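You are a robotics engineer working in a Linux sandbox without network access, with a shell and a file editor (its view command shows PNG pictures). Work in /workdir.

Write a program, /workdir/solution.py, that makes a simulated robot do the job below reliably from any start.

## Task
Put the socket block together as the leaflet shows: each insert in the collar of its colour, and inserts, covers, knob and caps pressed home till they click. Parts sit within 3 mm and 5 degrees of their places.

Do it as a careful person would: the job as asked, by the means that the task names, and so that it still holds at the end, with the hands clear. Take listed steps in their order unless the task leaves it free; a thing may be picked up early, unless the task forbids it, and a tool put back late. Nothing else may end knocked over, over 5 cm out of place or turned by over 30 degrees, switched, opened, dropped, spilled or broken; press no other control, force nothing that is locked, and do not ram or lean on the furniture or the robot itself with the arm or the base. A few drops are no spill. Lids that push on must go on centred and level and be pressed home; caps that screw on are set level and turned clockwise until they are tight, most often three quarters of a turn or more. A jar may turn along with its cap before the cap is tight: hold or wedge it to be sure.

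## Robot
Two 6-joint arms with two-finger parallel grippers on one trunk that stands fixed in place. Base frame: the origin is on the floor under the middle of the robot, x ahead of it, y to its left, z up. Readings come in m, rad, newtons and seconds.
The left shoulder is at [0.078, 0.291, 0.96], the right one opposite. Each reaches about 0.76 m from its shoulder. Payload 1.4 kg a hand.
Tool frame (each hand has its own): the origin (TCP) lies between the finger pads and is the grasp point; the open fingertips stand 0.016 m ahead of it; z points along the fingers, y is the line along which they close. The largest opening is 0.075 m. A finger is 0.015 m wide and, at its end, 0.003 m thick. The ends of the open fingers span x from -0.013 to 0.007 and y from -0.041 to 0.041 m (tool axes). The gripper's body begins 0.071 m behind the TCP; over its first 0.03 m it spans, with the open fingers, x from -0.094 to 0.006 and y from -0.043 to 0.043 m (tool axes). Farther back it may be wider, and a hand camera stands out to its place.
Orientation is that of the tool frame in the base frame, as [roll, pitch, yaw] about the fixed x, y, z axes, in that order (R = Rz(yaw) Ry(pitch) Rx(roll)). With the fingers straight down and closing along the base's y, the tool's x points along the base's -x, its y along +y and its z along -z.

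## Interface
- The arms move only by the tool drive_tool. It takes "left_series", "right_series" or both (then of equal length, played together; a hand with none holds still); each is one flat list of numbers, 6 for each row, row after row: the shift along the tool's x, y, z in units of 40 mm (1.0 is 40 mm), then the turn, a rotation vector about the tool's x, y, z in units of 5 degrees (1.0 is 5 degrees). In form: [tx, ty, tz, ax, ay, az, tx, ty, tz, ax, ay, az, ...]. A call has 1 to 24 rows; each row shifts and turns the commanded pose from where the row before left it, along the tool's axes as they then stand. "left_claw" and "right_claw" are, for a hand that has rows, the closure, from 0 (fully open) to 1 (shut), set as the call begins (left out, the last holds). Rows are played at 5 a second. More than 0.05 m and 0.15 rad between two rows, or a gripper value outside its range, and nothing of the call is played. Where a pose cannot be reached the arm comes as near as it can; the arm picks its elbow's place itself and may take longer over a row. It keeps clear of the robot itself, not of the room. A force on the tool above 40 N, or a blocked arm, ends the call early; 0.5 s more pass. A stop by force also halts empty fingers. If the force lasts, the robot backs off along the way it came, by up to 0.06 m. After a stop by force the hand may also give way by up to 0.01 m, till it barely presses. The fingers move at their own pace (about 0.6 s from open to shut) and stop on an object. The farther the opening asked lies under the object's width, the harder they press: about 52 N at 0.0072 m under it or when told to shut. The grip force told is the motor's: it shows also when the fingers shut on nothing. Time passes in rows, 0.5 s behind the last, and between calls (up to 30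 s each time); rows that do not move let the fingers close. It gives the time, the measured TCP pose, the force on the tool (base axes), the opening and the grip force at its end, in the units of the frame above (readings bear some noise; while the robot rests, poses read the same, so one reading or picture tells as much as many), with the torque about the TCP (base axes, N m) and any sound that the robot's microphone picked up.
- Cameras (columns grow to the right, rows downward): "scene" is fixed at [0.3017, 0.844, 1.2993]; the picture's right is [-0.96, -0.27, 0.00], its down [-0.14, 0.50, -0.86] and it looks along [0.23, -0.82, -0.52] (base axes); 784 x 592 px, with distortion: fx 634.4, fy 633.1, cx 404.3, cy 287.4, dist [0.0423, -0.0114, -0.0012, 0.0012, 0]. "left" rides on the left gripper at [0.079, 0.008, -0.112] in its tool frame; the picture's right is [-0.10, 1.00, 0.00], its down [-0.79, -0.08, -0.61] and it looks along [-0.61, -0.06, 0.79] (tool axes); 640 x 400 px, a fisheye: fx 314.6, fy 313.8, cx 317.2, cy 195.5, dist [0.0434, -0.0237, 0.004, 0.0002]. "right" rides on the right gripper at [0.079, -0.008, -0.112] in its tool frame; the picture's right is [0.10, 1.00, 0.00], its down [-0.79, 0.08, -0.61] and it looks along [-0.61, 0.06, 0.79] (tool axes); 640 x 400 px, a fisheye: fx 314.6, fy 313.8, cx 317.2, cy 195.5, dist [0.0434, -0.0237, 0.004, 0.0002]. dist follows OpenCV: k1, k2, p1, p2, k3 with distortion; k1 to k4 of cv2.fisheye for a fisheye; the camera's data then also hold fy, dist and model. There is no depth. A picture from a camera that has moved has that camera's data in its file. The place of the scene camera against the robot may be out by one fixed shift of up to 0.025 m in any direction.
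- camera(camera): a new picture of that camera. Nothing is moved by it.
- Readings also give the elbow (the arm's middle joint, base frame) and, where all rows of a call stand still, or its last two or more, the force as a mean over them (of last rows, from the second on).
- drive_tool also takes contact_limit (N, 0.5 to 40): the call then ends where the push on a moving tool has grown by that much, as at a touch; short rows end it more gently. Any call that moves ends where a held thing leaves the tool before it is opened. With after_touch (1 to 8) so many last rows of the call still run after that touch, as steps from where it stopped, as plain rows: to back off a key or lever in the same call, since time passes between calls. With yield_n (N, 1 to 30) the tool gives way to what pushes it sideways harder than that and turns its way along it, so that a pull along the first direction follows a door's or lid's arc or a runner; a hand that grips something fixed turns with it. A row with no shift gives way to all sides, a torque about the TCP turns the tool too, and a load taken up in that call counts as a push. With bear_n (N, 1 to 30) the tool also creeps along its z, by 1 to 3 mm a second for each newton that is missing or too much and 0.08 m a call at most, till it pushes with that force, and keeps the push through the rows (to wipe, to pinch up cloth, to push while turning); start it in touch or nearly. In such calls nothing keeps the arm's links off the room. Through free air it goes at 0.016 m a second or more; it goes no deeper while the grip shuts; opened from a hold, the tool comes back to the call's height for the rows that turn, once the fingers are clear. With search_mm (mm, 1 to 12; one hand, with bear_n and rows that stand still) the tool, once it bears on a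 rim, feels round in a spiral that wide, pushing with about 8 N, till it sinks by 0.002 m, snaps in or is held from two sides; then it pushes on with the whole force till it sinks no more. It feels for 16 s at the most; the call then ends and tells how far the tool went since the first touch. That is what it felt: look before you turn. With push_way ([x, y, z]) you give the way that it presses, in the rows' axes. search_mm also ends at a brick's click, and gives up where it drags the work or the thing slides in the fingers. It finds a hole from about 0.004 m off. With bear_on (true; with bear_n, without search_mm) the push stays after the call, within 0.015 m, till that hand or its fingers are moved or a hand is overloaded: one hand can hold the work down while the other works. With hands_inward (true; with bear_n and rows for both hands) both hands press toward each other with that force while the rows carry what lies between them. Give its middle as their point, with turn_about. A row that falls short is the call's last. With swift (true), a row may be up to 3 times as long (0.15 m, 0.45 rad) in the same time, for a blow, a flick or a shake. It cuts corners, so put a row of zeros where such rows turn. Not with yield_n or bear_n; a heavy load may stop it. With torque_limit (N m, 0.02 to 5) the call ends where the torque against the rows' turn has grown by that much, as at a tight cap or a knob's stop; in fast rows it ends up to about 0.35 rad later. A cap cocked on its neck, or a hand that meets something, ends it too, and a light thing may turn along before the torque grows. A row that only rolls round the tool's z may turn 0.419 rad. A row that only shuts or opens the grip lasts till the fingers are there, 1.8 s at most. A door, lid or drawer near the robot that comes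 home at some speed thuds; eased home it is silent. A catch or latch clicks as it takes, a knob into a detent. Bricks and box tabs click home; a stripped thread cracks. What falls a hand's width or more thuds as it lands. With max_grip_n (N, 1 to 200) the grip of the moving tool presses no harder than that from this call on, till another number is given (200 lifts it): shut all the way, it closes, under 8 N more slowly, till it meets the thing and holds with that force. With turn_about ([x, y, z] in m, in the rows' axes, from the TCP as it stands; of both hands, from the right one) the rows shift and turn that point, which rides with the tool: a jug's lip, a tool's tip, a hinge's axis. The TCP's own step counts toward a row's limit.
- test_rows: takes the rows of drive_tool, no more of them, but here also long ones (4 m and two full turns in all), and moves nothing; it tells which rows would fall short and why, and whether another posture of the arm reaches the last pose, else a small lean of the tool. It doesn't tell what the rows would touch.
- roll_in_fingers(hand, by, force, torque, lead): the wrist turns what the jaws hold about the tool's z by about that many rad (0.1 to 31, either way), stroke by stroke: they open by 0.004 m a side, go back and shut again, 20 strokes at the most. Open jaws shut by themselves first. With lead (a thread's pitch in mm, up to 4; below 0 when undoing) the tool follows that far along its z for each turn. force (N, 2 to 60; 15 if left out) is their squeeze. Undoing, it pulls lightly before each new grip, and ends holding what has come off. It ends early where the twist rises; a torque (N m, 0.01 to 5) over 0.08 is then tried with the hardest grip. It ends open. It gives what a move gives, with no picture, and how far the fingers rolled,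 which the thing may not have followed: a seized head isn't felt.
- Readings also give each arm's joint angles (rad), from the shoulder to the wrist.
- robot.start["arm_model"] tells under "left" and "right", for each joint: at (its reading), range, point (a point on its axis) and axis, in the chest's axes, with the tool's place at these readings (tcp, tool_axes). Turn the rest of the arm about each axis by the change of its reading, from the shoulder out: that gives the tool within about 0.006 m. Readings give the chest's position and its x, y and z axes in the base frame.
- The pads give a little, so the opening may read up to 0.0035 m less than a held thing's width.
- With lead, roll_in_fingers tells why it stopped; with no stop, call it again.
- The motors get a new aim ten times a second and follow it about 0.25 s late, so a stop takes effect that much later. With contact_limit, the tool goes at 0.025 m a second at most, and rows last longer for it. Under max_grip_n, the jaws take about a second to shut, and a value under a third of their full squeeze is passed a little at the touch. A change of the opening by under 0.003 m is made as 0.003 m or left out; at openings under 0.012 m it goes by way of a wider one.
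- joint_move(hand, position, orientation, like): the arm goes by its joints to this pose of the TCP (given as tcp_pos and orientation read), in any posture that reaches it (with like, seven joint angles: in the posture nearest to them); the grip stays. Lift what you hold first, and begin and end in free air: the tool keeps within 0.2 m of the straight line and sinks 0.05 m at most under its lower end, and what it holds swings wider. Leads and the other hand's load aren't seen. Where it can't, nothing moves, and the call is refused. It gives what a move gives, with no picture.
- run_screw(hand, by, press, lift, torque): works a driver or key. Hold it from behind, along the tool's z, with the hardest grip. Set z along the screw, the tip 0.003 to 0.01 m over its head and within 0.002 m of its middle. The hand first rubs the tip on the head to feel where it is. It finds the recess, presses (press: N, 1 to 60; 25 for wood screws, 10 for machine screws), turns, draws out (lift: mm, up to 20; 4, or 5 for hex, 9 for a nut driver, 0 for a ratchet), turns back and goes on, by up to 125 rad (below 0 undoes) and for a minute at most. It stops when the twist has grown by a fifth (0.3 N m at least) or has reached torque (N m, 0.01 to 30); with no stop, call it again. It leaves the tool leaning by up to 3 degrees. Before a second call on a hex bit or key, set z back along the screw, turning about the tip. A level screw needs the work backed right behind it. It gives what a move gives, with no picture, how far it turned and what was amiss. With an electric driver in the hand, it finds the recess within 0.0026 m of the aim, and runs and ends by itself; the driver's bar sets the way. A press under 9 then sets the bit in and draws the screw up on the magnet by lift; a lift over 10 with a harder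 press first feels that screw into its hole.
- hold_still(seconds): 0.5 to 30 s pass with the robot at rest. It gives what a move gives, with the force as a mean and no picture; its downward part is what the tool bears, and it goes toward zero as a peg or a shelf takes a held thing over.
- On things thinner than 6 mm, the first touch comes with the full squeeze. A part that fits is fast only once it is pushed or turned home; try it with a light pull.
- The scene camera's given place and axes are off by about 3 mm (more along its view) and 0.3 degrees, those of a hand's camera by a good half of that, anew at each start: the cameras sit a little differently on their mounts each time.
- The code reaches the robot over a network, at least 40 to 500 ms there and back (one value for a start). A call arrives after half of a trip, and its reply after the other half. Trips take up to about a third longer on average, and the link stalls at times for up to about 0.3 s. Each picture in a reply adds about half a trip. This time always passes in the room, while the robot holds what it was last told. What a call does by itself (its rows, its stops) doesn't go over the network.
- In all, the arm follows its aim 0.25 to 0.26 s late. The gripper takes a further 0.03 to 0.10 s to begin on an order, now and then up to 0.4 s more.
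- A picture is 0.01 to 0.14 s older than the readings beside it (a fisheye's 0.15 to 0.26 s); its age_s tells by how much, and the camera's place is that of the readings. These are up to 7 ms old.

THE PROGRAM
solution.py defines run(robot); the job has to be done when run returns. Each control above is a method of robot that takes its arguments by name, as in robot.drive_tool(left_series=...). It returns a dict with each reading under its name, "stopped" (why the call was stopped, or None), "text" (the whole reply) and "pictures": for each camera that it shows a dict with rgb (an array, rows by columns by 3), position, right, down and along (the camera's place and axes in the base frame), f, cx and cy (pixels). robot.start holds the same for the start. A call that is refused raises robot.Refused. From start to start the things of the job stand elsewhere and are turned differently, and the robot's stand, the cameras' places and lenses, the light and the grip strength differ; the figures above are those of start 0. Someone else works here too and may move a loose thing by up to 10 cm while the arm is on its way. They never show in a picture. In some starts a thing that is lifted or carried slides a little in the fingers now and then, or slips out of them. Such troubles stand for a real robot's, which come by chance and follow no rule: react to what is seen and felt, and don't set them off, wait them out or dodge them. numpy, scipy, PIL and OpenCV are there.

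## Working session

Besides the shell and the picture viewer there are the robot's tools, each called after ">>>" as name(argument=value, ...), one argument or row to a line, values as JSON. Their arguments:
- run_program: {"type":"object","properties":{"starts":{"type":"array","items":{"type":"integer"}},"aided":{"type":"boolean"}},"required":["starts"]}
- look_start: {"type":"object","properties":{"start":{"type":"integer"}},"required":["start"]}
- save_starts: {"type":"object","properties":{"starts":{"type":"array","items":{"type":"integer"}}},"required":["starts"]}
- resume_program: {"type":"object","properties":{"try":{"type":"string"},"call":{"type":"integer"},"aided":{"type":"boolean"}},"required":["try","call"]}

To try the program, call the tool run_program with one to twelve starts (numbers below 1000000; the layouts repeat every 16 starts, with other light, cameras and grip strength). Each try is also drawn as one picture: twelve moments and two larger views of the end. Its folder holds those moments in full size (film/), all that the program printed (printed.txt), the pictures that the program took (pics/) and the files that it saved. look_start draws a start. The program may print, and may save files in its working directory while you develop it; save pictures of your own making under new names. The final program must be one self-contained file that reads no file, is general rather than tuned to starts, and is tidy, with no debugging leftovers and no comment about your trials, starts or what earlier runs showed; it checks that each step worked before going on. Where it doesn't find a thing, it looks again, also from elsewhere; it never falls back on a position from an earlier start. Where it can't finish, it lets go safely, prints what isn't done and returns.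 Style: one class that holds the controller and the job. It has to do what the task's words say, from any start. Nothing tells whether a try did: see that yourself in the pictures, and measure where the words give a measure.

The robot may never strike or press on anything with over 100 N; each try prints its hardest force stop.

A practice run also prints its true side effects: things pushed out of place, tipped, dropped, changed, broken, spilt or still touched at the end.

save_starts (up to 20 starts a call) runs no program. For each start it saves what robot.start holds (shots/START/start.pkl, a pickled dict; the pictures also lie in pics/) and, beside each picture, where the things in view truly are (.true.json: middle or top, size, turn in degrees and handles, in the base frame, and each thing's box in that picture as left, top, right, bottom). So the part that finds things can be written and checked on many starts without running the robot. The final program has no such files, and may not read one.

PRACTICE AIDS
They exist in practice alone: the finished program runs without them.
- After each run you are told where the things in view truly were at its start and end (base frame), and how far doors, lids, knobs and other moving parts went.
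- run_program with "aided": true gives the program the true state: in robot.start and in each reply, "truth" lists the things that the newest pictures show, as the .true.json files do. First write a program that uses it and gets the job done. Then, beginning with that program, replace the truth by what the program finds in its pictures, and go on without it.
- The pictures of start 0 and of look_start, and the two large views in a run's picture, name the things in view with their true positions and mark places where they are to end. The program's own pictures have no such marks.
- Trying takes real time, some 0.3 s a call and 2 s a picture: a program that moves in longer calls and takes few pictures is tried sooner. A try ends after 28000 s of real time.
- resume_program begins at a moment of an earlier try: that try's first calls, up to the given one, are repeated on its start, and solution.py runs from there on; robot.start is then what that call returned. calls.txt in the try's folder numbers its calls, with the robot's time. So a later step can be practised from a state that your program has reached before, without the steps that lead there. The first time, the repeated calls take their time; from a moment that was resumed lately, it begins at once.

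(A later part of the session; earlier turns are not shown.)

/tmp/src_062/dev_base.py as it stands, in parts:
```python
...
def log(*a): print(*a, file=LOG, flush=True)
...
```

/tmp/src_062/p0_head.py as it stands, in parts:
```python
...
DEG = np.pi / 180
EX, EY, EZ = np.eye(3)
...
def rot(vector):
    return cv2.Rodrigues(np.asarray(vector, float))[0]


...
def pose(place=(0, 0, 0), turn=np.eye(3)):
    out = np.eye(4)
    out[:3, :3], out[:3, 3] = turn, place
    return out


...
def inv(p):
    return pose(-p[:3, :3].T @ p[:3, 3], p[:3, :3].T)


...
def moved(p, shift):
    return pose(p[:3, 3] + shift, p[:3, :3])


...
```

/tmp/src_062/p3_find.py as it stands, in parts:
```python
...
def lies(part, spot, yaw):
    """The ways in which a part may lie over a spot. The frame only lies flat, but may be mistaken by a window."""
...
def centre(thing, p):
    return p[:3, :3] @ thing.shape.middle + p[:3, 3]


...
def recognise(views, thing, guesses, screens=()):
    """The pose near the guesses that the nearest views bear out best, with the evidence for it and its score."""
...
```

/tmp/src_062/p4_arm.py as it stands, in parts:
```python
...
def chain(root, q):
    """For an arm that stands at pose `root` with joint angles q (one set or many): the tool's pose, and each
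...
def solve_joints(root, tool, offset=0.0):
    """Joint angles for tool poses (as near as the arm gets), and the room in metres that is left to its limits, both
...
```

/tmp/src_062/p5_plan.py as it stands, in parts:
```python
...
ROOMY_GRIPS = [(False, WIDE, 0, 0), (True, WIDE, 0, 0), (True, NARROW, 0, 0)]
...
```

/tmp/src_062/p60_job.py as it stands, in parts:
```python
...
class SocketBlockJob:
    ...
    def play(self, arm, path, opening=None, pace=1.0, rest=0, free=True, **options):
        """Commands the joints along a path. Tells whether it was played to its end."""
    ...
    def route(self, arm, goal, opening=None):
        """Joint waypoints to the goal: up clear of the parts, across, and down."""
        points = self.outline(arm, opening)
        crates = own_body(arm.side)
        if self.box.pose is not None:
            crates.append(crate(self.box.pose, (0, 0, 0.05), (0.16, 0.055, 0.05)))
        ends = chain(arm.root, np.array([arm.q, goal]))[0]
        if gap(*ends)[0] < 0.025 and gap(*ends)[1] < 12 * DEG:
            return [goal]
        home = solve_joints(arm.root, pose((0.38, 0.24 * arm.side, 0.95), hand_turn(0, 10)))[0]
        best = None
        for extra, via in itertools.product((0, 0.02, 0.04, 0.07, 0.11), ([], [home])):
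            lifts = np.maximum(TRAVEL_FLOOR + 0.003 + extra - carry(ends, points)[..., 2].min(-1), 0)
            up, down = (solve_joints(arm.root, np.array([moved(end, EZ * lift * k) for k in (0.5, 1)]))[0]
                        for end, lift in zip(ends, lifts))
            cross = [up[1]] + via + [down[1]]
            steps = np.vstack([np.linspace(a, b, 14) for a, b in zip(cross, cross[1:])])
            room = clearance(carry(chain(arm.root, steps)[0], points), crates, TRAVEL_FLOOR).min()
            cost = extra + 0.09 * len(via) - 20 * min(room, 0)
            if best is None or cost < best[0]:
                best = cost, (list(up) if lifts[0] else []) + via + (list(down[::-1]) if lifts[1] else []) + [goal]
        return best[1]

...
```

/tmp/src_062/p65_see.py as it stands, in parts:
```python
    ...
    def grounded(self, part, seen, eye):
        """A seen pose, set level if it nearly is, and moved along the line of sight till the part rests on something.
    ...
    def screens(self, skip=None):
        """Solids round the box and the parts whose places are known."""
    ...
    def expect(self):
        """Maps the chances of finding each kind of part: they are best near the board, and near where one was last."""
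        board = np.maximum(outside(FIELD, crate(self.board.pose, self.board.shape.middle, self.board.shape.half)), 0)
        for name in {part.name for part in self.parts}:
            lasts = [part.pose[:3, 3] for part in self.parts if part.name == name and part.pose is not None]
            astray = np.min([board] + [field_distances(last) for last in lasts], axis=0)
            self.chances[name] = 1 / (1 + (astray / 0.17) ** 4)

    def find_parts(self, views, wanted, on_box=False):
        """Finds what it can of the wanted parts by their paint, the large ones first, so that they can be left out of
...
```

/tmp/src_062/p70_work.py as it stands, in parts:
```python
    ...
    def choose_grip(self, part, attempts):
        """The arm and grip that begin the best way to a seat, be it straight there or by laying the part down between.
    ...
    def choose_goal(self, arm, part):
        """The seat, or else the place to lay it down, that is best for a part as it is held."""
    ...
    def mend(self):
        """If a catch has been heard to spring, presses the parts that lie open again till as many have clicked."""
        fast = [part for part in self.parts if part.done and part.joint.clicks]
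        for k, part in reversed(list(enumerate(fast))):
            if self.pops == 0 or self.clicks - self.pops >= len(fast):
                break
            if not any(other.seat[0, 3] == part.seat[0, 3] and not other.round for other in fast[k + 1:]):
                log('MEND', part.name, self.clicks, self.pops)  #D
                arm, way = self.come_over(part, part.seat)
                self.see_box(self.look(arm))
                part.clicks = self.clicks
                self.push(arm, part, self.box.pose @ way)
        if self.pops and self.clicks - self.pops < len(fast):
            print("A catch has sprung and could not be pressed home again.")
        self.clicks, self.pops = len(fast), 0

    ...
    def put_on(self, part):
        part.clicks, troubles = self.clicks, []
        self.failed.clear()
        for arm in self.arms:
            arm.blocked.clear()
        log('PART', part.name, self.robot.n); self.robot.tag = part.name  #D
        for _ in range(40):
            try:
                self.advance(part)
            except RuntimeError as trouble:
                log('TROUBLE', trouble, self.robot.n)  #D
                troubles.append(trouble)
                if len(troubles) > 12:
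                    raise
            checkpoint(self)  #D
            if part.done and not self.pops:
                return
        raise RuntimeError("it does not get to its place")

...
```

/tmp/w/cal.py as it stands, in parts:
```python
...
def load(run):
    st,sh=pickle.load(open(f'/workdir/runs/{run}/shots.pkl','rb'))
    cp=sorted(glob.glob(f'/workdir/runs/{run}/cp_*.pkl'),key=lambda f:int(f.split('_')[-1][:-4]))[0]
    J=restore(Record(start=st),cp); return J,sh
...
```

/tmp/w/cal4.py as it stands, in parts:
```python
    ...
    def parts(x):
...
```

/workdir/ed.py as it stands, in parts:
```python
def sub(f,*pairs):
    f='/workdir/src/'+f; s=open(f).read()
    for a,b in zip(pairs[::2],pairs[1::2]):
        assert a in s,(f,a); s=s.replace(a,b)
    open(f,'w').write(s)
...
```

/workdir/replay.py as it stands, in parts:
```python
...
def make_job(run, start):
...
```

>>> run_program(
  starts=[268,269,270,271,272,273,274,275,276,277,278,279],
)

```text
start 268: the program ran to its end; ended at 851 s after 401 calls; force stops 0; side effects: none; picture: runs/063_start268/film.png
truly, at the start (base frame, m): wall box middle [0.477, -0.039, 0.777], turned -90.0 degrees; cover frame middle [0.415, 0.184, 0.765], turned 0.0 degrees; switch insert middle [0.389, 0.049, 0.773], turned -90.0 degrees; socket insert middle [0.378, -0.329, 0.761], turned -56.0 degrees; timer insert middle [0.369, -0.026, 0.773], turned -21.0 degrees; switch cover middle [0.281, -0.022, 0.76], turned 26.0 degrees; socket cover middle [0.251, 0.065, 0.759], turned 104.0 degrees; timer cover middle [0.512, -0.287, 0.761], turned -71.0 degrees; timer knob middle [0.284, -0.262, 0.76], turned -142.0 degrees; blanking cap middle [0.335, -0.211, 0.763], turned -72.0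 degrees; blanking cap middle [0.272, -0.215, 0.763], turned -105.0 degrees; brown parts board middle [0.403, -0.024, 0.751], turned -90.0 degrees
truly, at the end (base frame, m): wall box middle [0.477, -0.039, 0.777], turned -90.0 degrees; cover frame middle [0.477, -0.039, 0.802], turned 90.0 degrees; switch cover middle [0.477, 0.032, 0.814], turned 90.0 degrees; socket cover middle [0.477, -0.039, 0.817], turned 90.0 degrees; timer cover middle [0.477, -0.11, 0.818], turned 90.0 degrees; timer knob middle [0.477, -0.11, 0.829], turned 71.0 degrees; blanking cap middle [0.477, -0.168, 0.8], turned 100.0 degrees; blanking cap middle [0.477, 0.09, 0.8], turned -92.0 degrees
truly, parts that move: pizza box left front ear turns from 90 (shut) to 0 (open) degrees: -0 at the start, -0 to -0 on the way, -0 at the end; pizza box inner wall turns from 90 (shut) to 0 (open) degrees: 0 at the start, 0 to 0 on the way, 0 at the end; pizza box front wall turns from 90 (shut) to 0 (open) degrees: -0 at the start, -0 to -0 on the way, -0 at the end

start 269: the program ran to its end; ended at 836 s after 450 calls; force stops 0; side effects: none; picture: runs/063_start269/film.png
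truly, at the start (base frame, m): wall box middle [0.527, -0.027, 0.777], turned -91.0 degrees; cover frame middle [0.468, 0.197, 0.765], turned -1.0 degrees; switch insert middle [0.439, 0.075, 0.773], turned -91.0 degrees; socket insert middle [0.428, -0.043, 0.773], turned -114.0 degrees; timer insert middle [0.296, -0.106, 0.769], turned 2.0 degrees; switch cover middle [0.324, -0.017, 0.76], turned -95.0 degrees; socket cover middle [0.356, 0.081, 0.762], turned -91.0 degrees; timer cover middle [0.547, -0.249, 0.764], turned -67.0 degrees; timer knob middle [0.321, -0.204, 0.76], turned -171.0 degrees; blanking cap middle [0.332, -0.3, 0.752], turned 96.0 degrees; blanking cap middle [0.417, -0.343, 0.751], turned 38.0 degrees; brown parts board middle [0.453, -0.01, 0.751], turned -91.0 degrees
truly, at the end (base frame, m): wall box middle [0.527, -0.027, 0.777], turned -91.0 degrees; cover frame middle [0.526, -0.026, 0.802], turned 89.0 degrees; switch cover middle [0.528, 0.045, 0.814], turned -91.0 degrees; socket cover middle [0.527, -0.027, 0.817], turned -91.0 degrees; timer cover middle [0.525, -0.098, 0.818], turned -91.0 degrees; timer knob middle [0.525, -0.098, 0.829], turned 150.0 degrees; blanking cap middle [0.529, 0.102, 0.8], turned 55.0 degrees; blanking cap middle [0.525, -0.156, 0.8], turned 36.0 degrees; tart middle [0.516, 0.466, 0.754], turned 90.0 degrees; tart middle [0.516, 0.383, 0.754], turned 147.0 degrees; tart middle [0.6, 0.465, 0.754], turned -156.0 degrees; tart middle [0.6, 0.382, 0.754], turned -99.0 degrees; baking tray middle [0.6, 0.424, 0.744], turned 90.0 degrees; pizza box inner wall middle [0.6, 0.565, 0.741], turned to 0.0 degrees (shut 90.0, open 0.0); pizza box wall top middle [0.6, 0.59, 0.741], turned to 0.0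 degrees (shut 90.0, open 0.0); pizza box front wall middle [0.6, 0.616, 0.741], turned to -0.0 degrees (shut 90.0, open 0.0)
truly, parts that move: pizza box left front ear turns from 90 (shut) to 0 (open) degrees: -0 at the start, -0 to -0 on the way, -0 at the end; pizza box inner wall turns from 90 (shut) to 0 (open) degrees: 0 at the start, 0 to 0 on the way, 0 at the end; pizza box wall top turns from 90 (shut) to 0 (open) degrees: 0 at the start, 0 to 0 on the way, 0 at the end; pizza box front wall turns from 90 (shut) to 0 (open) degrees: -0 at the start, -0 to -0 on the way, -0 at the end

start 270: the program ran to its end; ended at 893 s after 488 calls; force stops 0; side effects: none; picture: runs/063_start270/film.png
truly, at the start (base frame, m): wall box middle [0.565, 0.129, 0.777], turned -97.0 degrees; cover frame middle [0.532, 0.358, 0.765], turned -7.0 degrees; switch insert middle [0.49, 0.239, 0.773], turned -97.0 degrees; socket insert middle [0.598, -0.08, 0.773], turned 40.0 degrees; timer insert middle [0.369, 0.07, 0.773], turned -151.0 degrees; switch cover middle [0.357, 0.173, 0.76], turned -177.0 degrees; socket cover middle [0.378, 0.271, 0.762], turned -89.0 degrees; timer cover middle [0.446, -0.002, 0.764], turned -30.0 degrees; timer knob middle [0.393, -0.072, 0.76], turned 45.0 degrees; blanking cap middle [0.46, -0.111, 0.751], turned -67.0 degrees; blanking cap middle [0.45, 0.127, 0.763], turned 152.0 degrees; brown parts board middle [0.494, 0.153, 0.751], turned -97.0 degrees; tart middle [0.566, 0.483, 0.754], turned 147.0 degrees; tart middle [0.566, 0.566, 0.754], turned 90.0 degrees; tart middle [0.65, 0.483, 0.754], turned -99.0 degrees
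truly, at the end (base frame, m): wall box middle [0.565, 0.129, 0.777], turned -97.0 degrees; cover frame middle [0.565, 0.129, 0.802], turned -97.0 degrees; switch cover middle [0.574, 0.199, 0.814], turned -97.0 degrees; socket cover middle [0.565, 0.128, 0.817], turned -97.0 degrees; timer cover middle [0.556, 0.058, 0.818], turned 82.0 degrees; timer knob middle [0.556, 0.058, 0.829], turned 57.0 degrees; blanking cap middle [0.549, 0.001, 0.8], turned -104.0 degrees; tart middle [0.566, 0.483, 0.754], turned 147.0 degrees; tart middle [0.566, 0.566, 0.754], turned 90.0 degrees; brown parts board middle [0.494, 0.153, 0.751], turned -97.0 degrees; pizza box left front ear middle [0.531, 0.714, 0.741], turned to -0.0 degrees (shut 90.0, open 0.0); tart middle [0.65, 0.483, 0.754], turned -99.0 degrees; baking tray middle [0.65, 0.524, 0.744], turned 90.0 degrees
truly, parts that move: pizza box left front ear turns from 90 (shut) to 0 (open) degrees: -0 at the start, -0 to -0 on the way, -0 at the end

start 271: the program ran to its end; ended at 806 s after 437 calls; force stops 0; side effects: none; picture: runs/063_start271/film.png
truly, at the start (base frame, m): wall box middle [0.584, 0.095, 0.777], turned -90.0 degrees; cover frame middle [0.522, 0.318, 0.765], turned 0.0 degrees; switch insert middle [0.483, -0.058, 0.773], turned 14.0 degrees; socket insert middle [0.447, -0.173, 0.761], turned -37.0 degrees; timer insert middle [0.495, 0.11, 0.773], turned -90.0 degrees; switch cover middle [0.361, 0.165, 0.758], turned 165.0 degrees; socket cover middle [0.507, 0.412, 0.75], turned -17.0 degrees; timer cover middle [0.446, 0.021, 0.764], turned -20.0 degrees; timer knob middle [0.319, -0.138, 0.748], turned -68.0 degrees; blanking cap middle [0.425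, -0.043, 0.763], turned 0.0 degrees; blanking cap middle [0.686, -0.135, 0.751], turned 17.0 degrees; brown parts board middle [0.51, 0.11, 0.751], turned -90.0 degrees
truly, at the end (base frame, m): wall box middle [0.583, 0.095, 0.777], turned -90.0 degrees; cover frame middle [0.583, 0.095, 0.802], turned -90.0 degrees; switch cover middle [0.583, 0.166, 0.814], turned -90.0 degrees; socket cover middle [0.583, 0.095, 0.817], turned -90.0 degrees; timer cover middle [0.583, 0.024, 0.818], turned 90.0 degrees; timer knob middle [0.583, 0.024, 0.829], turned 179.0 degrees; blanking cap middle [0.583, 0.224, 0.8], turned -7.0 degrees; blanking cap middle [0.583, -0.034, 0.8], turned 75.0 degrees; tart middle [0.616, 0.533, 0.754], turned 147.0 degrees; tart middle [0.616, 0.616, 0.754], turned 90.0 degrees

start 272: the program ran to its end; ended at 798 s after 449 calls; force stops 0; side effects: none; picture: runs/063_start272/film.png
truly, at the start (base frame, m): wall box middle [0.596, 0.132, 0.777], turned -98.0 degrees; cover frame middle [0.564, 0.362, 0.765], turned -8.0 degrees; switch insert middle [0.521, 0.243, 0.773], turned -98.0 degrees; socket insert middle [0.38, 0.081, 0.773], turned 39.0 degrees; timer insert middle [0.383, -0.1, 0.768], turned -52.0 degrees; switch cover middle [0.452, 0.175, 0.76], turned 153.0 degrees; socket cover middle [0.4, 0.275, 0.762], turned -139.0 degrees; timer cover middle [0.499, -0.197, 0.752], turned -166.0 degrees; timer knob middle [0.601, -0.093, 0.76], turned -136.0 degrees; blanking cap middle [0.622, -0.183, 0.751], turned -112.0 degrees; blanking cap middle [0.413, -0.042, 0.763], turned 59.0 degrees; tart middle [0.616, 0.533, 0.754], turned 147.0 degrees
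truly, at the end (base frame, m): wall box middle [0.596, 0.132, 0.777], turned -98.0 degrees; cover frame middle [0.596, 0.132, 0.802], turned -98.0 degrees; switch cover middle [0.605, 0.203, 0.814], turned 82.0 degrees; socket cover middle [0.596, 0.132, 0.817], turned -98.0 degrees; timer cover middle [0.586, 0.062, 0.818], turned -98.0 degrees; timer knob middle [0.586, 0.062, 0.829], turned -151.0 degrees; blanking cap middle [0.613, 0.26, 0.8], turned -94.0 degrees; blanking cap middle [0.579, 0.005, 0.8], turned 52.0 degrees; tart middle [0.616, 0.533, 0.754], turned 147.0 degrees; brown parts board middle [0.525, 0.157, 0.751], turned -98.0 degrees

start 273: the program ran to its end; ended at 744 s after 446 calls; force stops 0; side effects: none; picture: runs/063_start273/film.png
truly, at the start (base frame, m): wall box middle [0.611, 0.056, 0.777], turned -89.0 degrees; cover frame middle [0.545, 0.278, 0.765], turned 1.0 degrees; switch insert middle [0.514, 0.133, 0.773], turned -68.0 degrees; socket insert middle [0.357, -0.03, 0.76], turned -106.0 degrees; timer insert middle [0.465, -0.035, 0.773], turned 115.0 degrees; switch cover middle [0.415, 0.076, 0.76], turned 48.0 degrees; socket cover middle [0.437, 0.158, 0.762], turned -89.0 degrees; timer cover middle [0.439, -0.21, 0.759], turned -135.0 degrees; timer knob middle [0.554, -0.232, 0.748], turned -115.0 degrees; blanking cap middle [0.525, -0.045, 0.763], turned -171.0 degrees; blanking cap middle [0.64, -0.154, 0.763], turned -61.0 degrees; brown parts board middle [0.536, 0.07, 0.751], turned -89.0 degrees
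truly, at the end (base frame, m): wall box middle [0.61, 0.056, 0.777], turned -89.0 degrees; cover frame middle [0.609, 0.056, 0.802], turned 91.0 degrees; switch cover middle [0.608, 0.127, 0.814], turned 92.0 degrees; socket cover middle [0.61, 0.056, 0.817], turned -89.0 degrees; timer cover middle [0.611, -0.016, 0.818], turned -90.0 degrees; timer knob middle [0.611, -0.016, 0.829], turned -110.0 degrees; blanking cap middle [0.608, 0.185, 0.8], turned 152.0 degrees; blanking cap middle [0.612, -0.074, 0.801], turned -58.0 degrees; tart middle [0.616, 0.483, 0.754], turned 147.0 degrees; tart middle [0.616, 0.566, 0.754], turned 90.0 degrees

start 274: the program ran to its end; ended at 830 s after 417 calls; force stops 0; side effects: none; picture: runs/063_start274/film.png
truly, at the start (base frame, m): wall box middle [0.58, -0.054, 0.777], turned -88.0 degrees; cover frame middle [0.488, 0.211, 0.765], turned -1.0 degrees; switch insert middle [0.428, 0.105, 0.773], turned 114.0 degrees; socket insert middle [0.382, -0.278, 0.761], turned 149.0 degrees; timer insert middle [0.427, 0.304, 0.761], turned -161.0 degrees; switch cover middle [0.376, 0.004, 0.76], turned -91.0 degrees; socket cover middle [0.331, 0.121, 0.762], turned 104.0 degrees; timer cover middle [0.337, -0.087, 0.764], turned -113.0 degrees; timer knob middle [0.434, 0.01, 0.76], turned -6.0 degrees; blanking cap middle [0.485, -0.23, 0.763], turned 59.0 degrees; blanking cap middle [0.29, -0.204, 0.751], turned -75.0 degrees; brown parts board middle [0.474, 0.003, 0.751], turned -91.0 degrees; tart middle [0.566, 0.433, 0.754], turned 147.0 degrees
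truly, at the end (base frame, m): wall box middle [0.58, -0.054, 0.777], turned -88.0 degrees; cover frame middle [0.58, -0.055, 0.802], turned 92.0 degrees; switch cover middle [0.577, 0.017, 0.814], turned -88.0 degrees; socket cover middle [0.58, -0.055, 0.817], turned 92.0 degrees; timer cover middle [0.583, -0.125, 0.818], turned -88.0 degrees; timer knob middle [0.583, -0.125, 0.829], turned -3.0 degrees; blanking cap middle [0.585, -0.183, 0.8], turned 112.0 degrees; blanking cap middle [0.574, 0.075, 0.8], turned 59.0 degrees; tart middle [0.566, 0.433, 0.754], turned 147.0 degrees; tart middle [0.566, 0.516, 0.754], turned 90.0 degrees; tart middle [0.65, 0.433, 0.754], turned -99.0 degrees; tart middle [0.65, 0.516, 0.754], turned -156.0 degrees; baking tray middle [0.65, 0.474, 0.744], turned 90.0 degrees
truly, parts that move: pizza box left front ear turns from 90 (shut) to 0 (open) degrees: -0 at the start, -0 to -0 on the way, -0 at the end

start 275: the program ran to its end; ended at 949 s after 529 calls; force stops 0; side effects: none; picture: runs/063_start275/film.png
truly, at the start (base frame, m): wall box middle [0.642, -0.029, 0.777], turned -78.0 degrees; cover frame middle [0.493, 0.247, 0.765], turned 7.0 degrees; switch insert middle [0.48, 0.122, 0.773], turned -83.0 degrees; socket insert middle [0.345, -0.184, 0.76], turned 104.0 degrees; timer insert middle [0.386, -0.086, 0.773], turned 123.0 degrees; switch cover middle [0.395, 0.005, 0.76], turned 49.0 degrees; socket cover middle [0.361, 0.103, 0.762], turned 6.0 degrees; timer cover middle [0.536, -0.338, 0.752], turned 160.0 degrees; timer knob middle [0.438, -0.22, 0.76], turned -163.0 degrees; blanking cap middle [0.466, -0.111, 0.763], turned -8.0 degrees; blanking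 cap middle [0.487, -0.03, 0.763], turned -120.0 degrees; brown parts board middle [0.505, 0.039, 0.751], turned -83.0 degrees
truly, at the end (base frame, m): wall box middle [0.644, -0.029, 0.776], turned -79.0 degrees; cover frame middle [0.647, -0.029, 0.8], turned 101.0 degrees; switch cover middle [0.634, 0.041, 0.813], turned 102.0 degrees; socket cover middle [0.649, -0.029, 0.815], turned 101.0 degrees; timer cover middle [0.662, -0.098, 0.816], turned -78.0 degrees; timer knob middle [0.664, -0.098, 0.827], turned -149.0 degrees; blanking cap middle [0.621, 0.098, 0.799], turned -50.0 degrees; blanking cap middle [0.673, -0.155, 0.798], turned -80.0 degrees; tart middle [0.616, 0.466, 0.754], turned 90.0 degrees; tart middle [0.616, 0.383, 0.754], turned 147.0 degrees; pizza box left front ear middle [0.581, 0.614, 0.741], turned to -0.0 degrees (shut 90.0, open 0.0)
truly, parts that move: pizza box left front ear turns from 90 (shut) to 0 (open) degrees: -0 at the start, -0 to -0 on the way, -0 at the end

start 276: the program ran to its end; ended at 692 s after 236 calls; force stops 0; side effects: sb socket on the floor; picture: runs/063_start276/film.png
truly, at the start (base frame, m): wall box middle [0.484, 0.095, 0.777], turned -90.0 degrees; cover frame middle [0.422, 0.318, 0.765], turned 0.0 degrees; switch insert middle [0.391, 0.405, 0.761], turned 64.0 degrees; socket insert middle [0.306, -0.187, 0.76], turned 164.0 degrees; timer insert middle [0.257, 0.29, 0.77], turned 12.0 degrees; switch cover middle [0.334, 0.117, 0.76], turned -117.0 degrees; socket cover middle [0.382, 0.215, 0.762], turned -115.0 degrees; timer cover middle [0.259, 0.008, 0.761], turned -70.0 degrees; timer knob middle [0.442, -0.166, 0.748], turned 118.0 degrees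; blanking cap middle [0.234, -0.063, 0.751], turned 169.0 degrees; blanking cap middle [0.37, -0.026, 0.763], turned -67.0 degrees; brown parts board middle [0.41, 0.11, 0.751], turned -90.0 degrees; tart middle [0.516, 0.533, 0.754], turned 147.0 degrees
truly, at the end (base frame, m): wall box middle [0.484, 0.095, 0.777], turned -90.0 degrees; cover frame middle [0.422, 0.318, 0.765], turned 0.0 degrees; switch insert middle [0.391, 0.405, 0.761], turned 64.0 degrees; socket insert middle [0.117, -0.41, 0.02], turned -45.0 degrees; timer insert middle [0.257, 0.29, 0.77], turned 12.0 degrees; switch cover middle [0.334, 0.117, 0.76], turned -117.0 degrees; socket cover middle [0.382, 0.215, 0.762], turned -115.0 degrees; timer cover middle [0.259, 0.008, 0.761], turned -70.0 degrees; timer knob middle [0.442, -0.166, 0.748], turned 118.0 degrees; blanking cap middle [0.234, -0.063, 0.751], turned 169.0 degrees; blanking cap middle [0.37, -0.026, 0.763], turned -67.0 degrees; tart middle [0.516, 0.533, 0.754], turned 147.0 degrees; tart middle [0.516, 0.616, 0.754], turned 90.0 degrees; tart middle [0.6, 0.532, 0.754], turned -99.0 degrees; baking tray middle [0.6, 0.574, 0.744], turned 90.0 degrees; tart middle [0.6, 0.615, 0.754], turned -156.0 degrees
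Stopped, as it is nowhere to be seen. Not put on: socket insert, switch insert, timer insert, frame, socket cover, switch cover, timer cover, knob, cap, cap

start 277: the program ran to its end; ended at 1007 s after 472 calls; force stops 0; side effects: none; picture: runs/063_start277/film.png
truly, at the start (base frame, m): wall box middle [0.518, 0.13, 0.777], turned -84.0 degrees; cover frame middle [0.434, 0.346, 0.765], turned 6.0 degrees; switch insert middle [0.419, 0.141, 0.773], turned -127.0 degrees; socket insert middle [0.437, 0.052, 0.773], turned -84.0 degrees; timer insert middle [0.426, -0.173, 0.761], turned 38.0 degrees; switch cover middle [0.355, -0.141, 0.756], turned -61.0 degrees; socket cover middle [0.324, 0.215, 0.762], turned -108.0 degrees; timer cover middle [0.315, -0.034, 0.763], turned -121.0 degrees; timer knob middle [0.402, -0.038, 0.76], turned 96.0 degrees; blanking cap middle [0.597, -0.074, 0.763], turned -86.0 degrees; blanking cap middle [0.524, -0.191, 0.751], turned 4.0 degrees; brown parts board middle [0.443, 0.138, 0.751], turned -84.0 degrees; tart middle [0.566, 0.533, 0.754], turned 147.0 degrees; tart middle [0.566, 0.616, 0.754], turned 90.0 degrees
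truly, at the end (base frame, m): wall box middle [0.518, 0.131, 0.777], turned -84.0 degrees; cover frame middle [0.518, 0.13, 0.802], turned -84.0 degrees; switch cover middle [0.511, 0.201, 0.814], turned -85.0 degrees; socket cover middle [0.518, 0.131, 0.817], turned 95.0 degrees; timer cover middle [0.525, 0.06, 0.818], turned -85.0 degrees; timer knob middle [0.525, 0.06, 0.829], turned 127.0 degrees; blanking cap middle [0.505, 0.259, 0.801], turned 128.0 degrees; blanking cap middle [0.531, 0.002, 0.8], turned 32.0 degrees; tart middle [0.566, 0.533, 0.754], turned 147.0 degrees; tart middle [0.566, 0.616, 0.754], turned 90.0 degrees; brown parts board middle [0.443, 0.138, 0.751], turned -84.0 degrees

start 278: the program ran to its end; ended at 689 s after 400 calls; force stops 0; side effects: none; picture: runs/063_start278/film.png
truly, at the start (base frame, m): wall box middle [0.538, 0.011, 0.777], turned -85.0 degrees; cover frame middle [0.456, 0.227, 0.765], turned 5.0 degrees; switch insert middle [0.425, 0.119, 0.773], turned -79.0 degrees; socket insert middle [0.41, -0.215, 0.773], turned -111.0 degrees; timer insert middle [0.54, -0.323, 0.761], turned -170.0 degrees; switch cover middle [0.351, 0.022, 0.76], turned -85.0 degrees; socket cover middle [0.325, 0.121, 0.762], turned 7.0 degrees; timer cover middle [0.345, -0.076, 0.764], turned -18.0 degrees; timer knob middle [0.336, -0.248, 0.755], turned -74.0 degrees; blanking cap middle [0.453, -0.009, 0.763], turned 76.0 degrees; blanking cap middle [0.412, -0.345, 0.751], turned -76.0 degrees; brown parts board middle [0.463, 0.019, 0.751], turned -85.0 degrees
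truly, at the end (base frame, m): wall box middle [0.538, 0.011, 0.777], turned -85.0 degrees; cover frame middle [0.538, 0.011, 0.802], turned 95.0 degrees; switch cover middle [0.531, 0.082, 0.814], turned -85.0 degrees; socket cover middle [0.538, 0.011, 0.817], turned 95.0 degrees; timer cover middle [0.544, -0.06, 0.818], turned -85.0 degrees; timer knob middle [0.544, -0.06, 0.829], turned 175.0 degrees; blanking cap middle [0.526, 0.139, 0.801], turned -49.0 degrees; blanking cap middle [0.549, -0.118, 0.8], turned -6.0 degrees; tart middle [0.566, 0.466, 0.754], turned 90.0 degrees; tart middle [0.566, 0.383, 0.754], turned 147.0 degrees; pizza box left front ear middle [0.531, 0.614, 0.741], turned to -0.0 degrees (shut 90.0, open 0.0); tart middle [0.65, 0.466, 0.754], turned -156.0 degrees; tart middle [0.65, 0.383, 0.754], turned -99.0 degrees; baking tray middle [0.65, 0.424, 0.744], turned 90.0 degrees
truly, parts that move: pizza box left front ear turns from 90 (shut) to 0 (open) degrees: -0 at the start, -0 to -0 on the way, -0 at the end

start 279: the program ran to its end; ended at 748 s after 385 calls; force stops 0; side effects: none; picture: runs/063_start279/film.png
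truly, at the start (base frame, m): wall box middle [0.525, 0.043, 0.777], turned -94.0 degrees; cover frame middle [0.48, 0.271, 0.765], turned -4.0 degrees; switch insert middle [0.444, 0.15, 0.773], turned -94.0 degrees; socket insert middle [0.456, -0.216, 0.767], turned 55.0 degrees; timer insert middle [0.341, -0.127, 0.773], turned 92.0 degrees; switch cover middle [0.354, 0.072, 0.76], turned -94.0 degrees; socket cover middle [0.312, 0.216, 0.76], turned -31.0 degrees; timer cover middle [0.33, -0.031, 0.764], turned -165.0 degrees; timer knob middle [0.328, -0.197, 0.748], turned -120.0 degrees; blanking cap middle [0.437, -0.032, 0.763], turned -4.0 degrees; blanking cap middle [0.396, -0.081, 0.763], turned 22.0 degrees; brown parts board middle [0.452, 0.064, 0.751], turned -94.0 degrees
truly, at the end (base frame, m): wall box middle [0.524, 0.043, 0.777], turned -94.0 degrees; cover frame middle [0.524, 0.043, 0.802], turned -94.0 degrees; switch cover middle [0.53, 0.114, 0.814], turned -94.0 degrees; socket cover middle [0.524, 0.043, 0.817], turned 85.0 degrees; timer cover middle [0.519, -0.028, 0.818], turned 86.0 degrees; timer knob middle [0.519, -0.028, 0.829], turned -162.0 degrees; blanking cap middle [0.514, -0.085, 0.8], turned 127.0 degrees; blanking cap middle [0.534, 0.172, 0.801], turned -12.0 degrees; tart middle [0.516, 0.483, 0.754], turned 147.0 degrees; tart middle [0.6, 0.483, 0.754], turned -99.0 degrees; baking tray middle [0.6, 0.524, 0.744], turned 90.0 degrees
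truly, parts that move: pizza box left front ear turns from 90 (shut) to 0 (open) degrees: -0 at the start, -0 to -0 on the way, -0 at the end
```

View /workdir/runs/063_start276/film.png

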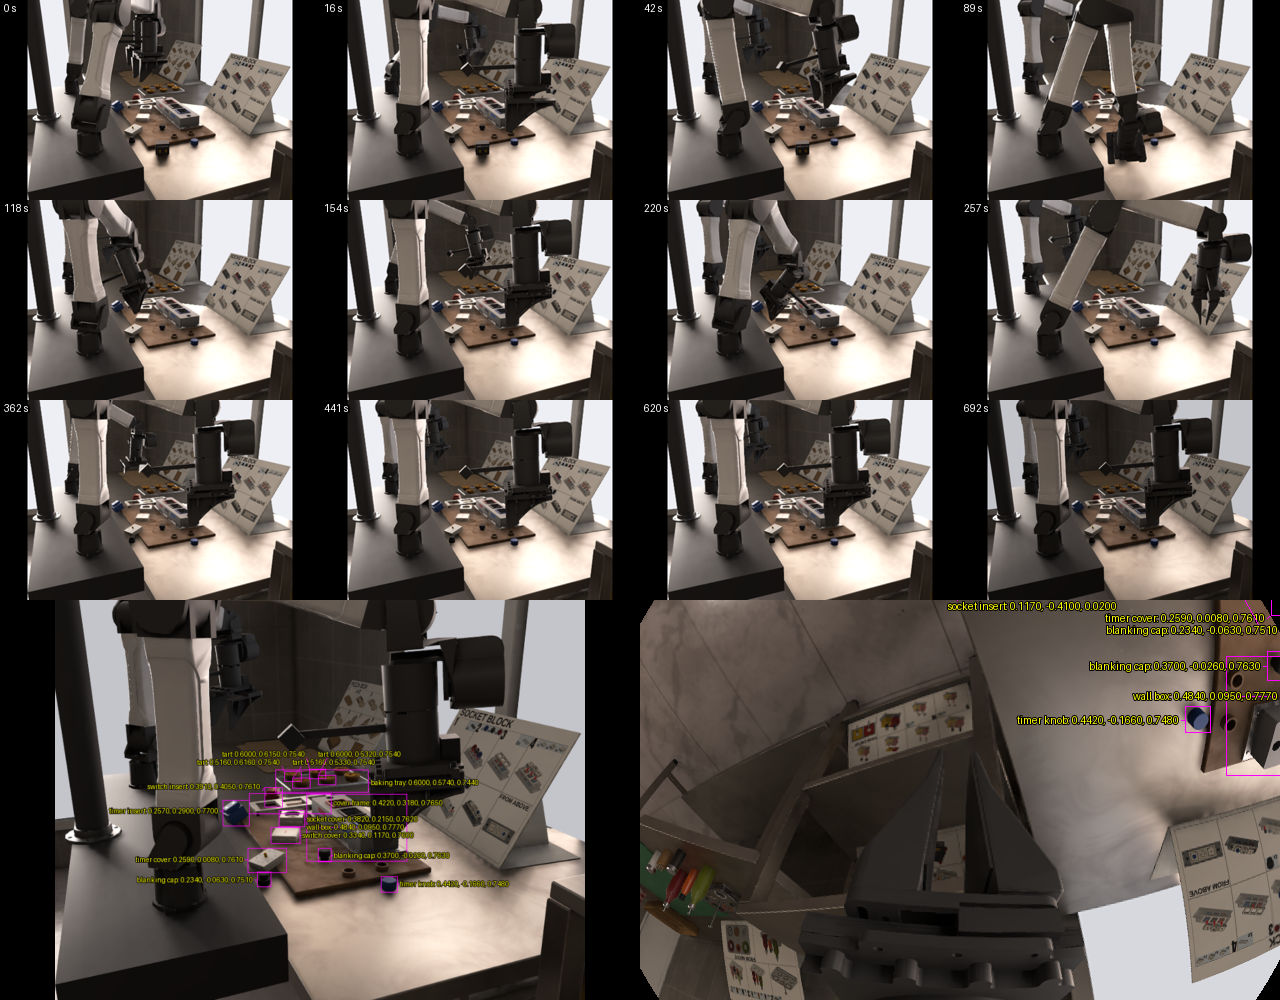

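```bash
cd /workdir; sed -n 26,75p runs/063_start276/calls.txt | tr '\n' ';'; echo; ls runs/063_start276/pics/*.png | xargs -n1 basename | sed 's/.png//; s/left/l/; s/right/r/' | head -40 | tr '\n' ' '; ls runs/063_start276/film
```

```text
26 38.0 s camera;27 41.8 s drive_tool;28 42.1 s camera;29 76.2 s drive_tool;30 76.5 s camera;31 83.4 s drive_tool;32 85.5 s drive_tool;33 85.8 s camera;34 88.3 s drive_tool;35 88.6 s camera;36 91.0 s drive_tool;37 93.2 s drive_tool;38 95.0 s drive_tool;39 97.0 s drive_tool;40 97.3 s camera;41 99.1 s drive_tool;42 100.5 s drive_tool;43 102.7 s drive_tool;44 103.7 s joint_move;45 109.5 s drive_tool;46 111.1 s drive_tool;47 111.4 s camera;48 118.1 s drive_tool;49 118.3 s camera;50 122.2 s drive_tool;51 127.0 s drive_tool;52 127.3 s camera;53 146.5 s drive_tool;54 146.7 s camera;55 149.8 s drive_tool;56 150.0 s camera;57 151.6 s drive_tool;58 151.9 s camera;59 154.5 s drive_tool;60 154.8 s camera;61 157.3 s drive_tool;62 157.7 s camera;63 159.9 s drive_tool;64 160.2 s camera;65 164.0 s drive_tool;66 164.2 s camera;67 166.2 s drive_tool;68 169.5 s drive_tool;69 169.8 s camera;70 171.4 s drive_tool;71 171.7 s camera;72 174.1 s drive_tool;73 174.4 s camera;74 177.1 s drive_tool;75 177.4 s camera;
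000_l 000_r 000_scene 006_l 009_l 011_l 014_l 016_l 019_l 023_r 025_r 027_r 030_r 032_r 035_r 038_r 042_r 044_r 051_r 060_r 063_r 067_l 070_l 072_l 074_l 077_l 079_l 081_l 084_l 087_r 089_r 092_r 094_r 096_r 099_r 102_r 105_l 108_l 110_l 112_l 00_0s.png
01_16s.png
02_42s.png
03_89s.png
04_118s.png
05_154s.png
06_220s.png
07_257s.png
08_362s.png
09_441s.png
10_620s.png
11_692s.png
```

>>> save_starts(
  starts=[276],
)

```text
shots/276: start.pkl, pics/000_scene.true.json, pics/000_right.true.json, pics/000_left.true.json
```

```bash
cd /workdir && python3 - <<'EOF'
import cv2,numpy as np,json
ims=[]
for n in ('035','038','042','044','051','060'):
    im=cv2.imread(f'runs/063_start276/pics/{n}_right.png'); im=(255*(im/255.)**.7).astype(np.uint8)[::-1,::-1].copy(); cv2.putText(im,n,(5,25),0,.8,(0,0,255),2); ims.append(im)
    print(n,json.load(open(f'runs/063_start276/pics/{n}_right.json'))['position'])
cv2.imwrite('v/s.png',np.vstack([np.hstack(ims[k:k+2]) for k in range(0,6,2)]))
EOF
```

```text
035 [0.2151, -0.2978, 1.0573]
038 [0.3131, -0.322, 0.8971]
042 [0.292, -0.1932, 0.9459]
044 [0.2919, -0.197, 0.919]
051 [0.2889, -0.1989, 0.9471]
060 [0.3044, -0.3358, 0.8978]
```

View /workdir/v/s.png

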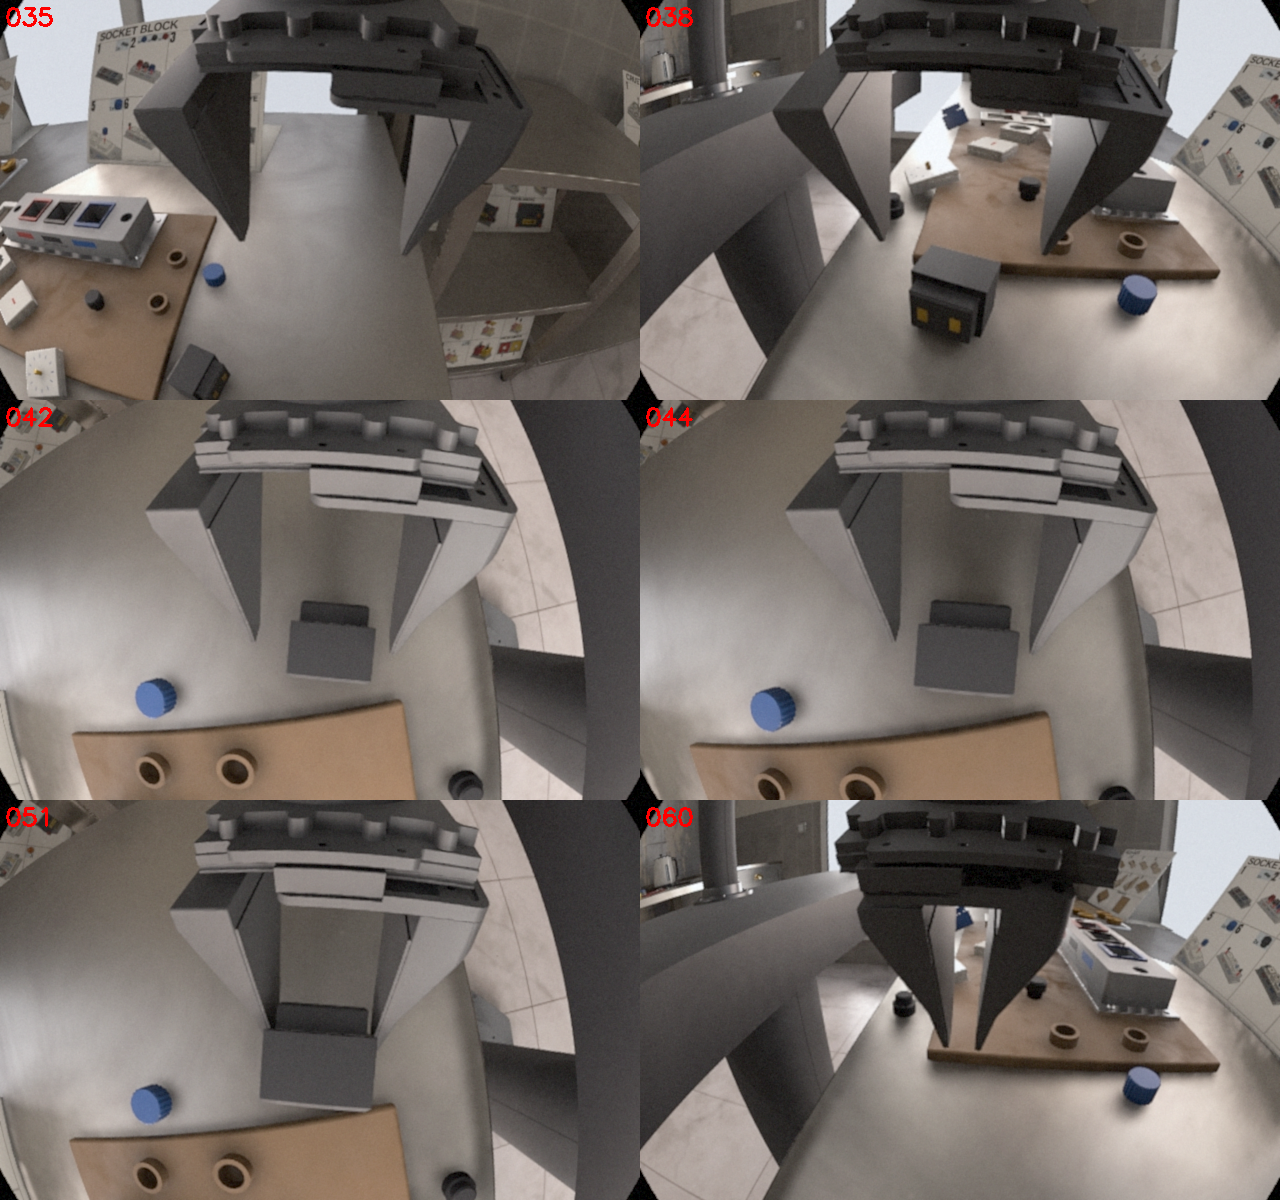

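```bash
cd /workdir && cat > t55.py <<'EOF'
from replay import *
J,V,first=make_job('063',276)
J.expect(); J.find_parts(first,J.parts); part=J.parts[0]
v=V[38]; f=recognise([v],part,np.vstack([[part.pose],lies(part,np.r_[centre(part,part.pose)[:2],0.74],0)]),J.screens(part)); part.pose=J.grounded(part,f.pose,v.eye); print(f.score,part.pose)
grip=J.choose_grip(part,ROOMY_GRIPS); arm=grip.arm; print(arm.name,grip.width,grip.fitting, (part.pose@grip.tool))
arm.part,arm.hold,arm.width,arm.fitting=part,inv(grip.tool),grip.width,grip.fitting; part.places=[part.pose]; part.pose=None
arm.read=V[51].read; arm.q=arm.read+arm.offset; arm.tool=chain(arm.root,arm.q)[0]; arm.opening=grip.width; arm.sent=arm.read.copy(); print(arm.tool)
seat,goal=J.choose_goal(arm,part); print(seat,goal)
tool=moved(goal@inv(arm.hold),0.025*EZ) if seat is None else J.box.pose@seat@pose((0,0,part.joint.entry+.03))@inv(arm.hold)
path=J.route(arm,solve_joints(arm.root,tool)[0]); print(np.degrees(arm.q),np.degrees(np.array(path)))
class R:
    def drive_tool(s,**k):
        T=chain(arm.root,arm.sent)[0]; off=chain(arm.root,arm.q)[0]
        q=arm.sent
        for row in np.reshape(k[arm.name+'_series'],(-1,6)):
            T=T@pose(row[:3]*.04,rot(row[3:]*5*DEG)); Tt=chain(arm.root,solve_joints(arm.root,T)[0]+arm.offset)[0]
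            print(centre(part,Tt@arm.hold),Tt[:3,2])
        raise SystemExit
J.robot=R(); J.play(arm,path)
EOF
python3 t55.py
```

```text
0.5706258827678997 [[-0.964 -0.    -0.266  0.312]
 [ 0.266 -0.    -0.964 -0.164]
 [ 0.    -1.     0.     0.76 ]
 [ 0.     0.     0.     1.   ]]
right 0.046 True [[ 0.218  0.964  0.153  0.303]
 [ 0.79  -0.266  0.553 -0.197]
 [ 0.574 -0.    -0.819  0.767]
 [ 0.     0.     0.     1.   ]]
[[ 0.224  0.962  0.158  0.301]
 [ 0.787 -0.274  0.553 -0.201]
 [ 0.576  0.    -0.818  0.81 ]
 [ 0.     0.     0.     1.   ]]
[[1.    0.    0.    0.   ]
 [0.    1.    0.    0.   ]
 [0.    0.    1.    0.019]
 [0.    0.    0.    1.   ]] [[ 0.005  1.     0.006  0.484]
 [-1.     0.005 -0.002  0.097]
 [-0.003 -0.006  1.     0.789]
 [ 0.     0.     0.     1.   ]]
[ -8.083  12.185 154.672   8.644  34.945  99.541] [[ -8.137  -2.768 149.798  28.508  34.949  99.476]
 [ -8.19  -12.062 141.599  46.039  34.953  99.411]
 [ 52.937  42.416  69.181  28.634 -39.621  38.047]
 [ 53.     43.972  74.008  22.291 -39.662  38.11 ]
 [ 53.064  46.296  77.606  16.411 -39.703  38.173]]
[ 0.307 -0.189  0.831] [ 0.158  0.553 -0.818]
[ 0.304 -0.189  0.86 ] [ 0.158  0.553 -0.818]
[ 0.307 -0.189  0.888] [ 0.158  0.553 -0.818]
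[ 0.304 -0.189  0.918] [ 0.158  0.553 -0.818]
[ 0.316 -0.186  0.916] [ 0.153  0.501 -0.852]
[ 0.329 -0.182  0.913] [ 0.155  0.447 -0.881]
[ 0.342 -0.177  0.911] [ 0.165  0.392 -0.905]
[ 0.357 -0.17   0.909] [ 0.182  0.339 -0.923]
[ 0.371 -0.163  0.907] [ 0.206  0.288 -0.935]
[ 0.386 -0.153  0.905] [ 0.236  0.239 -0.942]
[ 0.4   -0.142  0.903] [ 0.272  0.194 -0.943]
[ 0.415 -0.13   0.902] [ 0.312  0.153 -0.938]
[ 0.429 -0.116  0.902] [ 0.356  0.117 -0.927]
[ 0.442 -0.1    0.901] [ 0.402  0.085 -0.912]
[ 0.454 -0.083  0.902] [ 0.451  0.058 -0.891]
[ 0.465 -0.064  0.902] [ 0.501  0.036 -0.865]
[ 0.474 -0.043  0.904] [ 0.551  0.019 -0.835]
[ 0.482 -0.022  0.905] [ 0.6    0.007 -0.8  ]
[0.487 0.001 0.908] [ 0.648 -0.    -0.762]
[0.49  0.024 0.91 ] [ 0.694 -0.004 -0.72 ]
[0.491 0.048 0.913] [ 0.738 -0.004 -0.675]
[0.489 0.072 0.916] [ 0.778 -0.    -0.628]
[0.485 0.097 0.92 ] [ 0.816  0.005 -0.578]
[0.485 0.097 0.887] [ 0.816  0.005 -0.578]
```

```bash
cd /workdir && cat > t56.py <<'EOF'
import glob,pickle,re,numpy as np,os
TN={'frame':'cover frame','knob':'timer knob','cap':'blanking cap'}
for d in sorted(glob.glob('runs/0[3-6]*')):
    if not os.path.exists(d+'/dev.log'): continue
    L=open(d+'/dev.log').read()
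    if 'INJECT' in L or 'RESUME' in L or 'slipped' not in L: continue
    try: st,sh=pickle.load(open(d+'/shots.pkl','rb'))
    except Exception: continue
    for m in re.finditer(r'TROUBLE it slipped out of the fingers (\d+)',L):
        n=int(m.group(1)); name=re.findall(r'PART ([a-z ]+) \d',L[:m.start()])[-1]
        try: cp=pickle.load(open(f'{d}/cp_{n}.pkl','rb'))
        except Exception: continue
        p=next(p for p in cp['parts'] if not p['done']); 
        if p['pose'] is None: continue
        at=p['pose'][:3,3]; tool=min((a['tool'][:3,3] for a in cp['arms']),key=lambda t:np.linalg.norm((t-at)[:2]))
        was=p['places'][-1][:3,3] if p.get('places') else at
        c=[t for s in sh if n<s['n']<n+40 for t in (s['truth'] or []) if t['name']==TN.get(name,name)]
        first=min(c[:4],key=lambda t:np.linalg.norm(t['centre']-at)) if c else None
        print(d[5:],name,'z %.3f'%(tool[2]-.04),'carried %.3f'%np.linalg.norm((at-was)[:2]),'landed',None if first is None else (np.round(np.array(first['centre'])-at,3)[:2].tolist(),first['centre'][2],first.get('tilt')))
EOF
python3 t56.py
```

```text
037_start52 timer cover z 0.762 carried 0.000 landed ([-0.001, -0.002], 0.764, 0)
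037_start57 timer cover z 0.850 carried 0.000 landed ([-0.052, 0.003], 0.764, 0)
037_start57 cap z 0.745 carried 0.000 landed ([-0.003, 0.028], 0.764, 90)
052_start107 switch insert z 0.900 carried 0.000 landed ([0.02, 0.05], 0.772, 90)
052_start155 cap z 0.803 carried 0.000 landed ([0.003, 0.043], 0.763, 180)
053_start112 timer insert z 0.813 carried 0.137 landed ([-0.004, -0.013], 0.773, 0)
053_start163 frame z 0.814 carried 0.042 landed ([-0.031, -0.021], 0.765, 0)
056_start116 cap z 0.869 carried 0.052 landed ([-0.014, 0.018], 0.763, 180)
056_start117 frame z 0.823 carried 0.035 landed ([0.029, 0.006], 0.765, 0)
056_start219 timer insert z 0.931 carried 0.007 landed ([0.025, -0.044], 0.778, 66)
060_start128 switch insert z 0.823 carried 0.003 landed ([-0.007, 0.003], 0.773, 0)
060_start128 timer insert z 0.826 carried 0.003 landed ([-0.001, 0.003], 0.773, 0)
060_start128 frame z 0.883 carried 0.043 landed ([0.007, 0.023], 0.761, 9)
060_start130 timer insert z 0.815 carried 0.002 landed ([-0.014, 0.034], 0.76, 90)
```

```bash
cd /workdir && cat > /tmp/e.py <<'EOF'
from ed import *
sub('p60_job.py', '''        """Joint waypoints to the goal: up clear of the parts, across, and down."""''',
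 '''        """Joint waypoints to the goal: up clear of the parts, across, and down. A load is lifted no more than need be."""''',
'''        best = None
        for extra, via in itertools.product((0, 0.02, 0.04, 0.07, 0.11), ([], [home])):
''', '''        best, extras = None, (0, 0.02, 0.04, 0.07, 0.11)
        pairs = itertools.combinations_with_replacement(extras, 2) if arm.part else zip(extras, extras)
        for extra, via in itertools.product(map(np.array, pairs), ([], [home])):
''', "            cost = extra + 0.09 * len(via) - 20 * min(room, 0)\n", "            cost = extra @ (0.7, 0.3) + 0.09 * len(via) - 20 * min(room, 0)\n")
sub('p70_work.py', '''                troubles.append(trouble)
                if len(troubles) > 12:
                    raise
''', '''                troubles += 1
                if troubles > 12:
                    raise
                print(f"Trying the {part.name} again, as {trouble}.")
''', "part.clicks, troubles = self.clicks, []", "part.clicks, troubles = self.clicks, 0",
'''                log('MEND', part.name, self.clicks, self.pops)  #D
''', '''                print(f"Pressing the {part.name} again, as a catch has sprung.")
''')
EOF
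PYTHONPATH=. python3 /tmp/e.py && ./build.sh final && python3 lint.py; awk 'length>128' solution.py; python3 t55.py | tail -26
```

```text
unused globals {'run'}
unused methods ['__init__']
unused fields set()
 [ 52.961  42.916  71.198  26.133 -39.637  38.071]
 [ 53.064  46.296  77.606  16.411 -39.703  38.173]]
[ 0.304 -0.189  0.835] [ 0.158  0.553 -0.818]
[ 0.304 -0.189  0.868] [ 0.158  0.553 -0.818]
[ 0.319 -0.186  0.868] [ 0.153  0.501 -0.852]
[ 0.334 -0.182  0.867] [ 0.155  0.447 -0.881]
[ 0.349 -0.177  0.868] [ 0.165  0.393 -0.905]
[ 0.365 -0.17   0.868] [ 0.183  0.339 -0.923]
[ 0.38  -0.161  0.87 ] [ 0.207  0.288 -0.935]
[ 0.396 -0.151  0.872] [ 0.237  0.24  -0.941]
[ 0.411 -0.14   0.874] [ 0.272  0.195 -0.942]
[ 0.426 -0.127  0.877] [ 0.312  0.154 -0.937]
[ 0.44  -0.112  0.881] [ 0.356  0.117 -0.927]
[ 0.453 -0.096  0.886] [ 0.403  0.085 -0.911]
[ 0.464 -0.078  0.892] [ 0.451  0.059 -0.89 ]
[ 0.474 -0.059  0.898] [ 0.501  0.037 -0.865]
[ 0.482 -0.038  0.905] [ 0.551  0.02  -0.834]
[ 0.489 -0.017  0.913] [ 0.6    0.008 -0.8  ]
[0.493 0.005 0.921] [ 0.648  0.    -0.761]
[0.495 0.028 0.93 ] [ 0.694 -0.003 -0.72 ]
[0.494 0.051 0.939] [ 0.738 -0.003 -0.675]
[0.491 0.074 0.949] [ 0.778 -0.    -0.628]
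[0.485 0.097 0.96 ] [ 0.816  0.005 -0.578]
[0.485 0.098 0.933] [ 0.816  0.005 -0.578]
[0.485 0.097 0.907] [ 0.816  0.005 -0.578]
[0.485 0.097 0.881] [ 0.816  0.005 -0.578]
```

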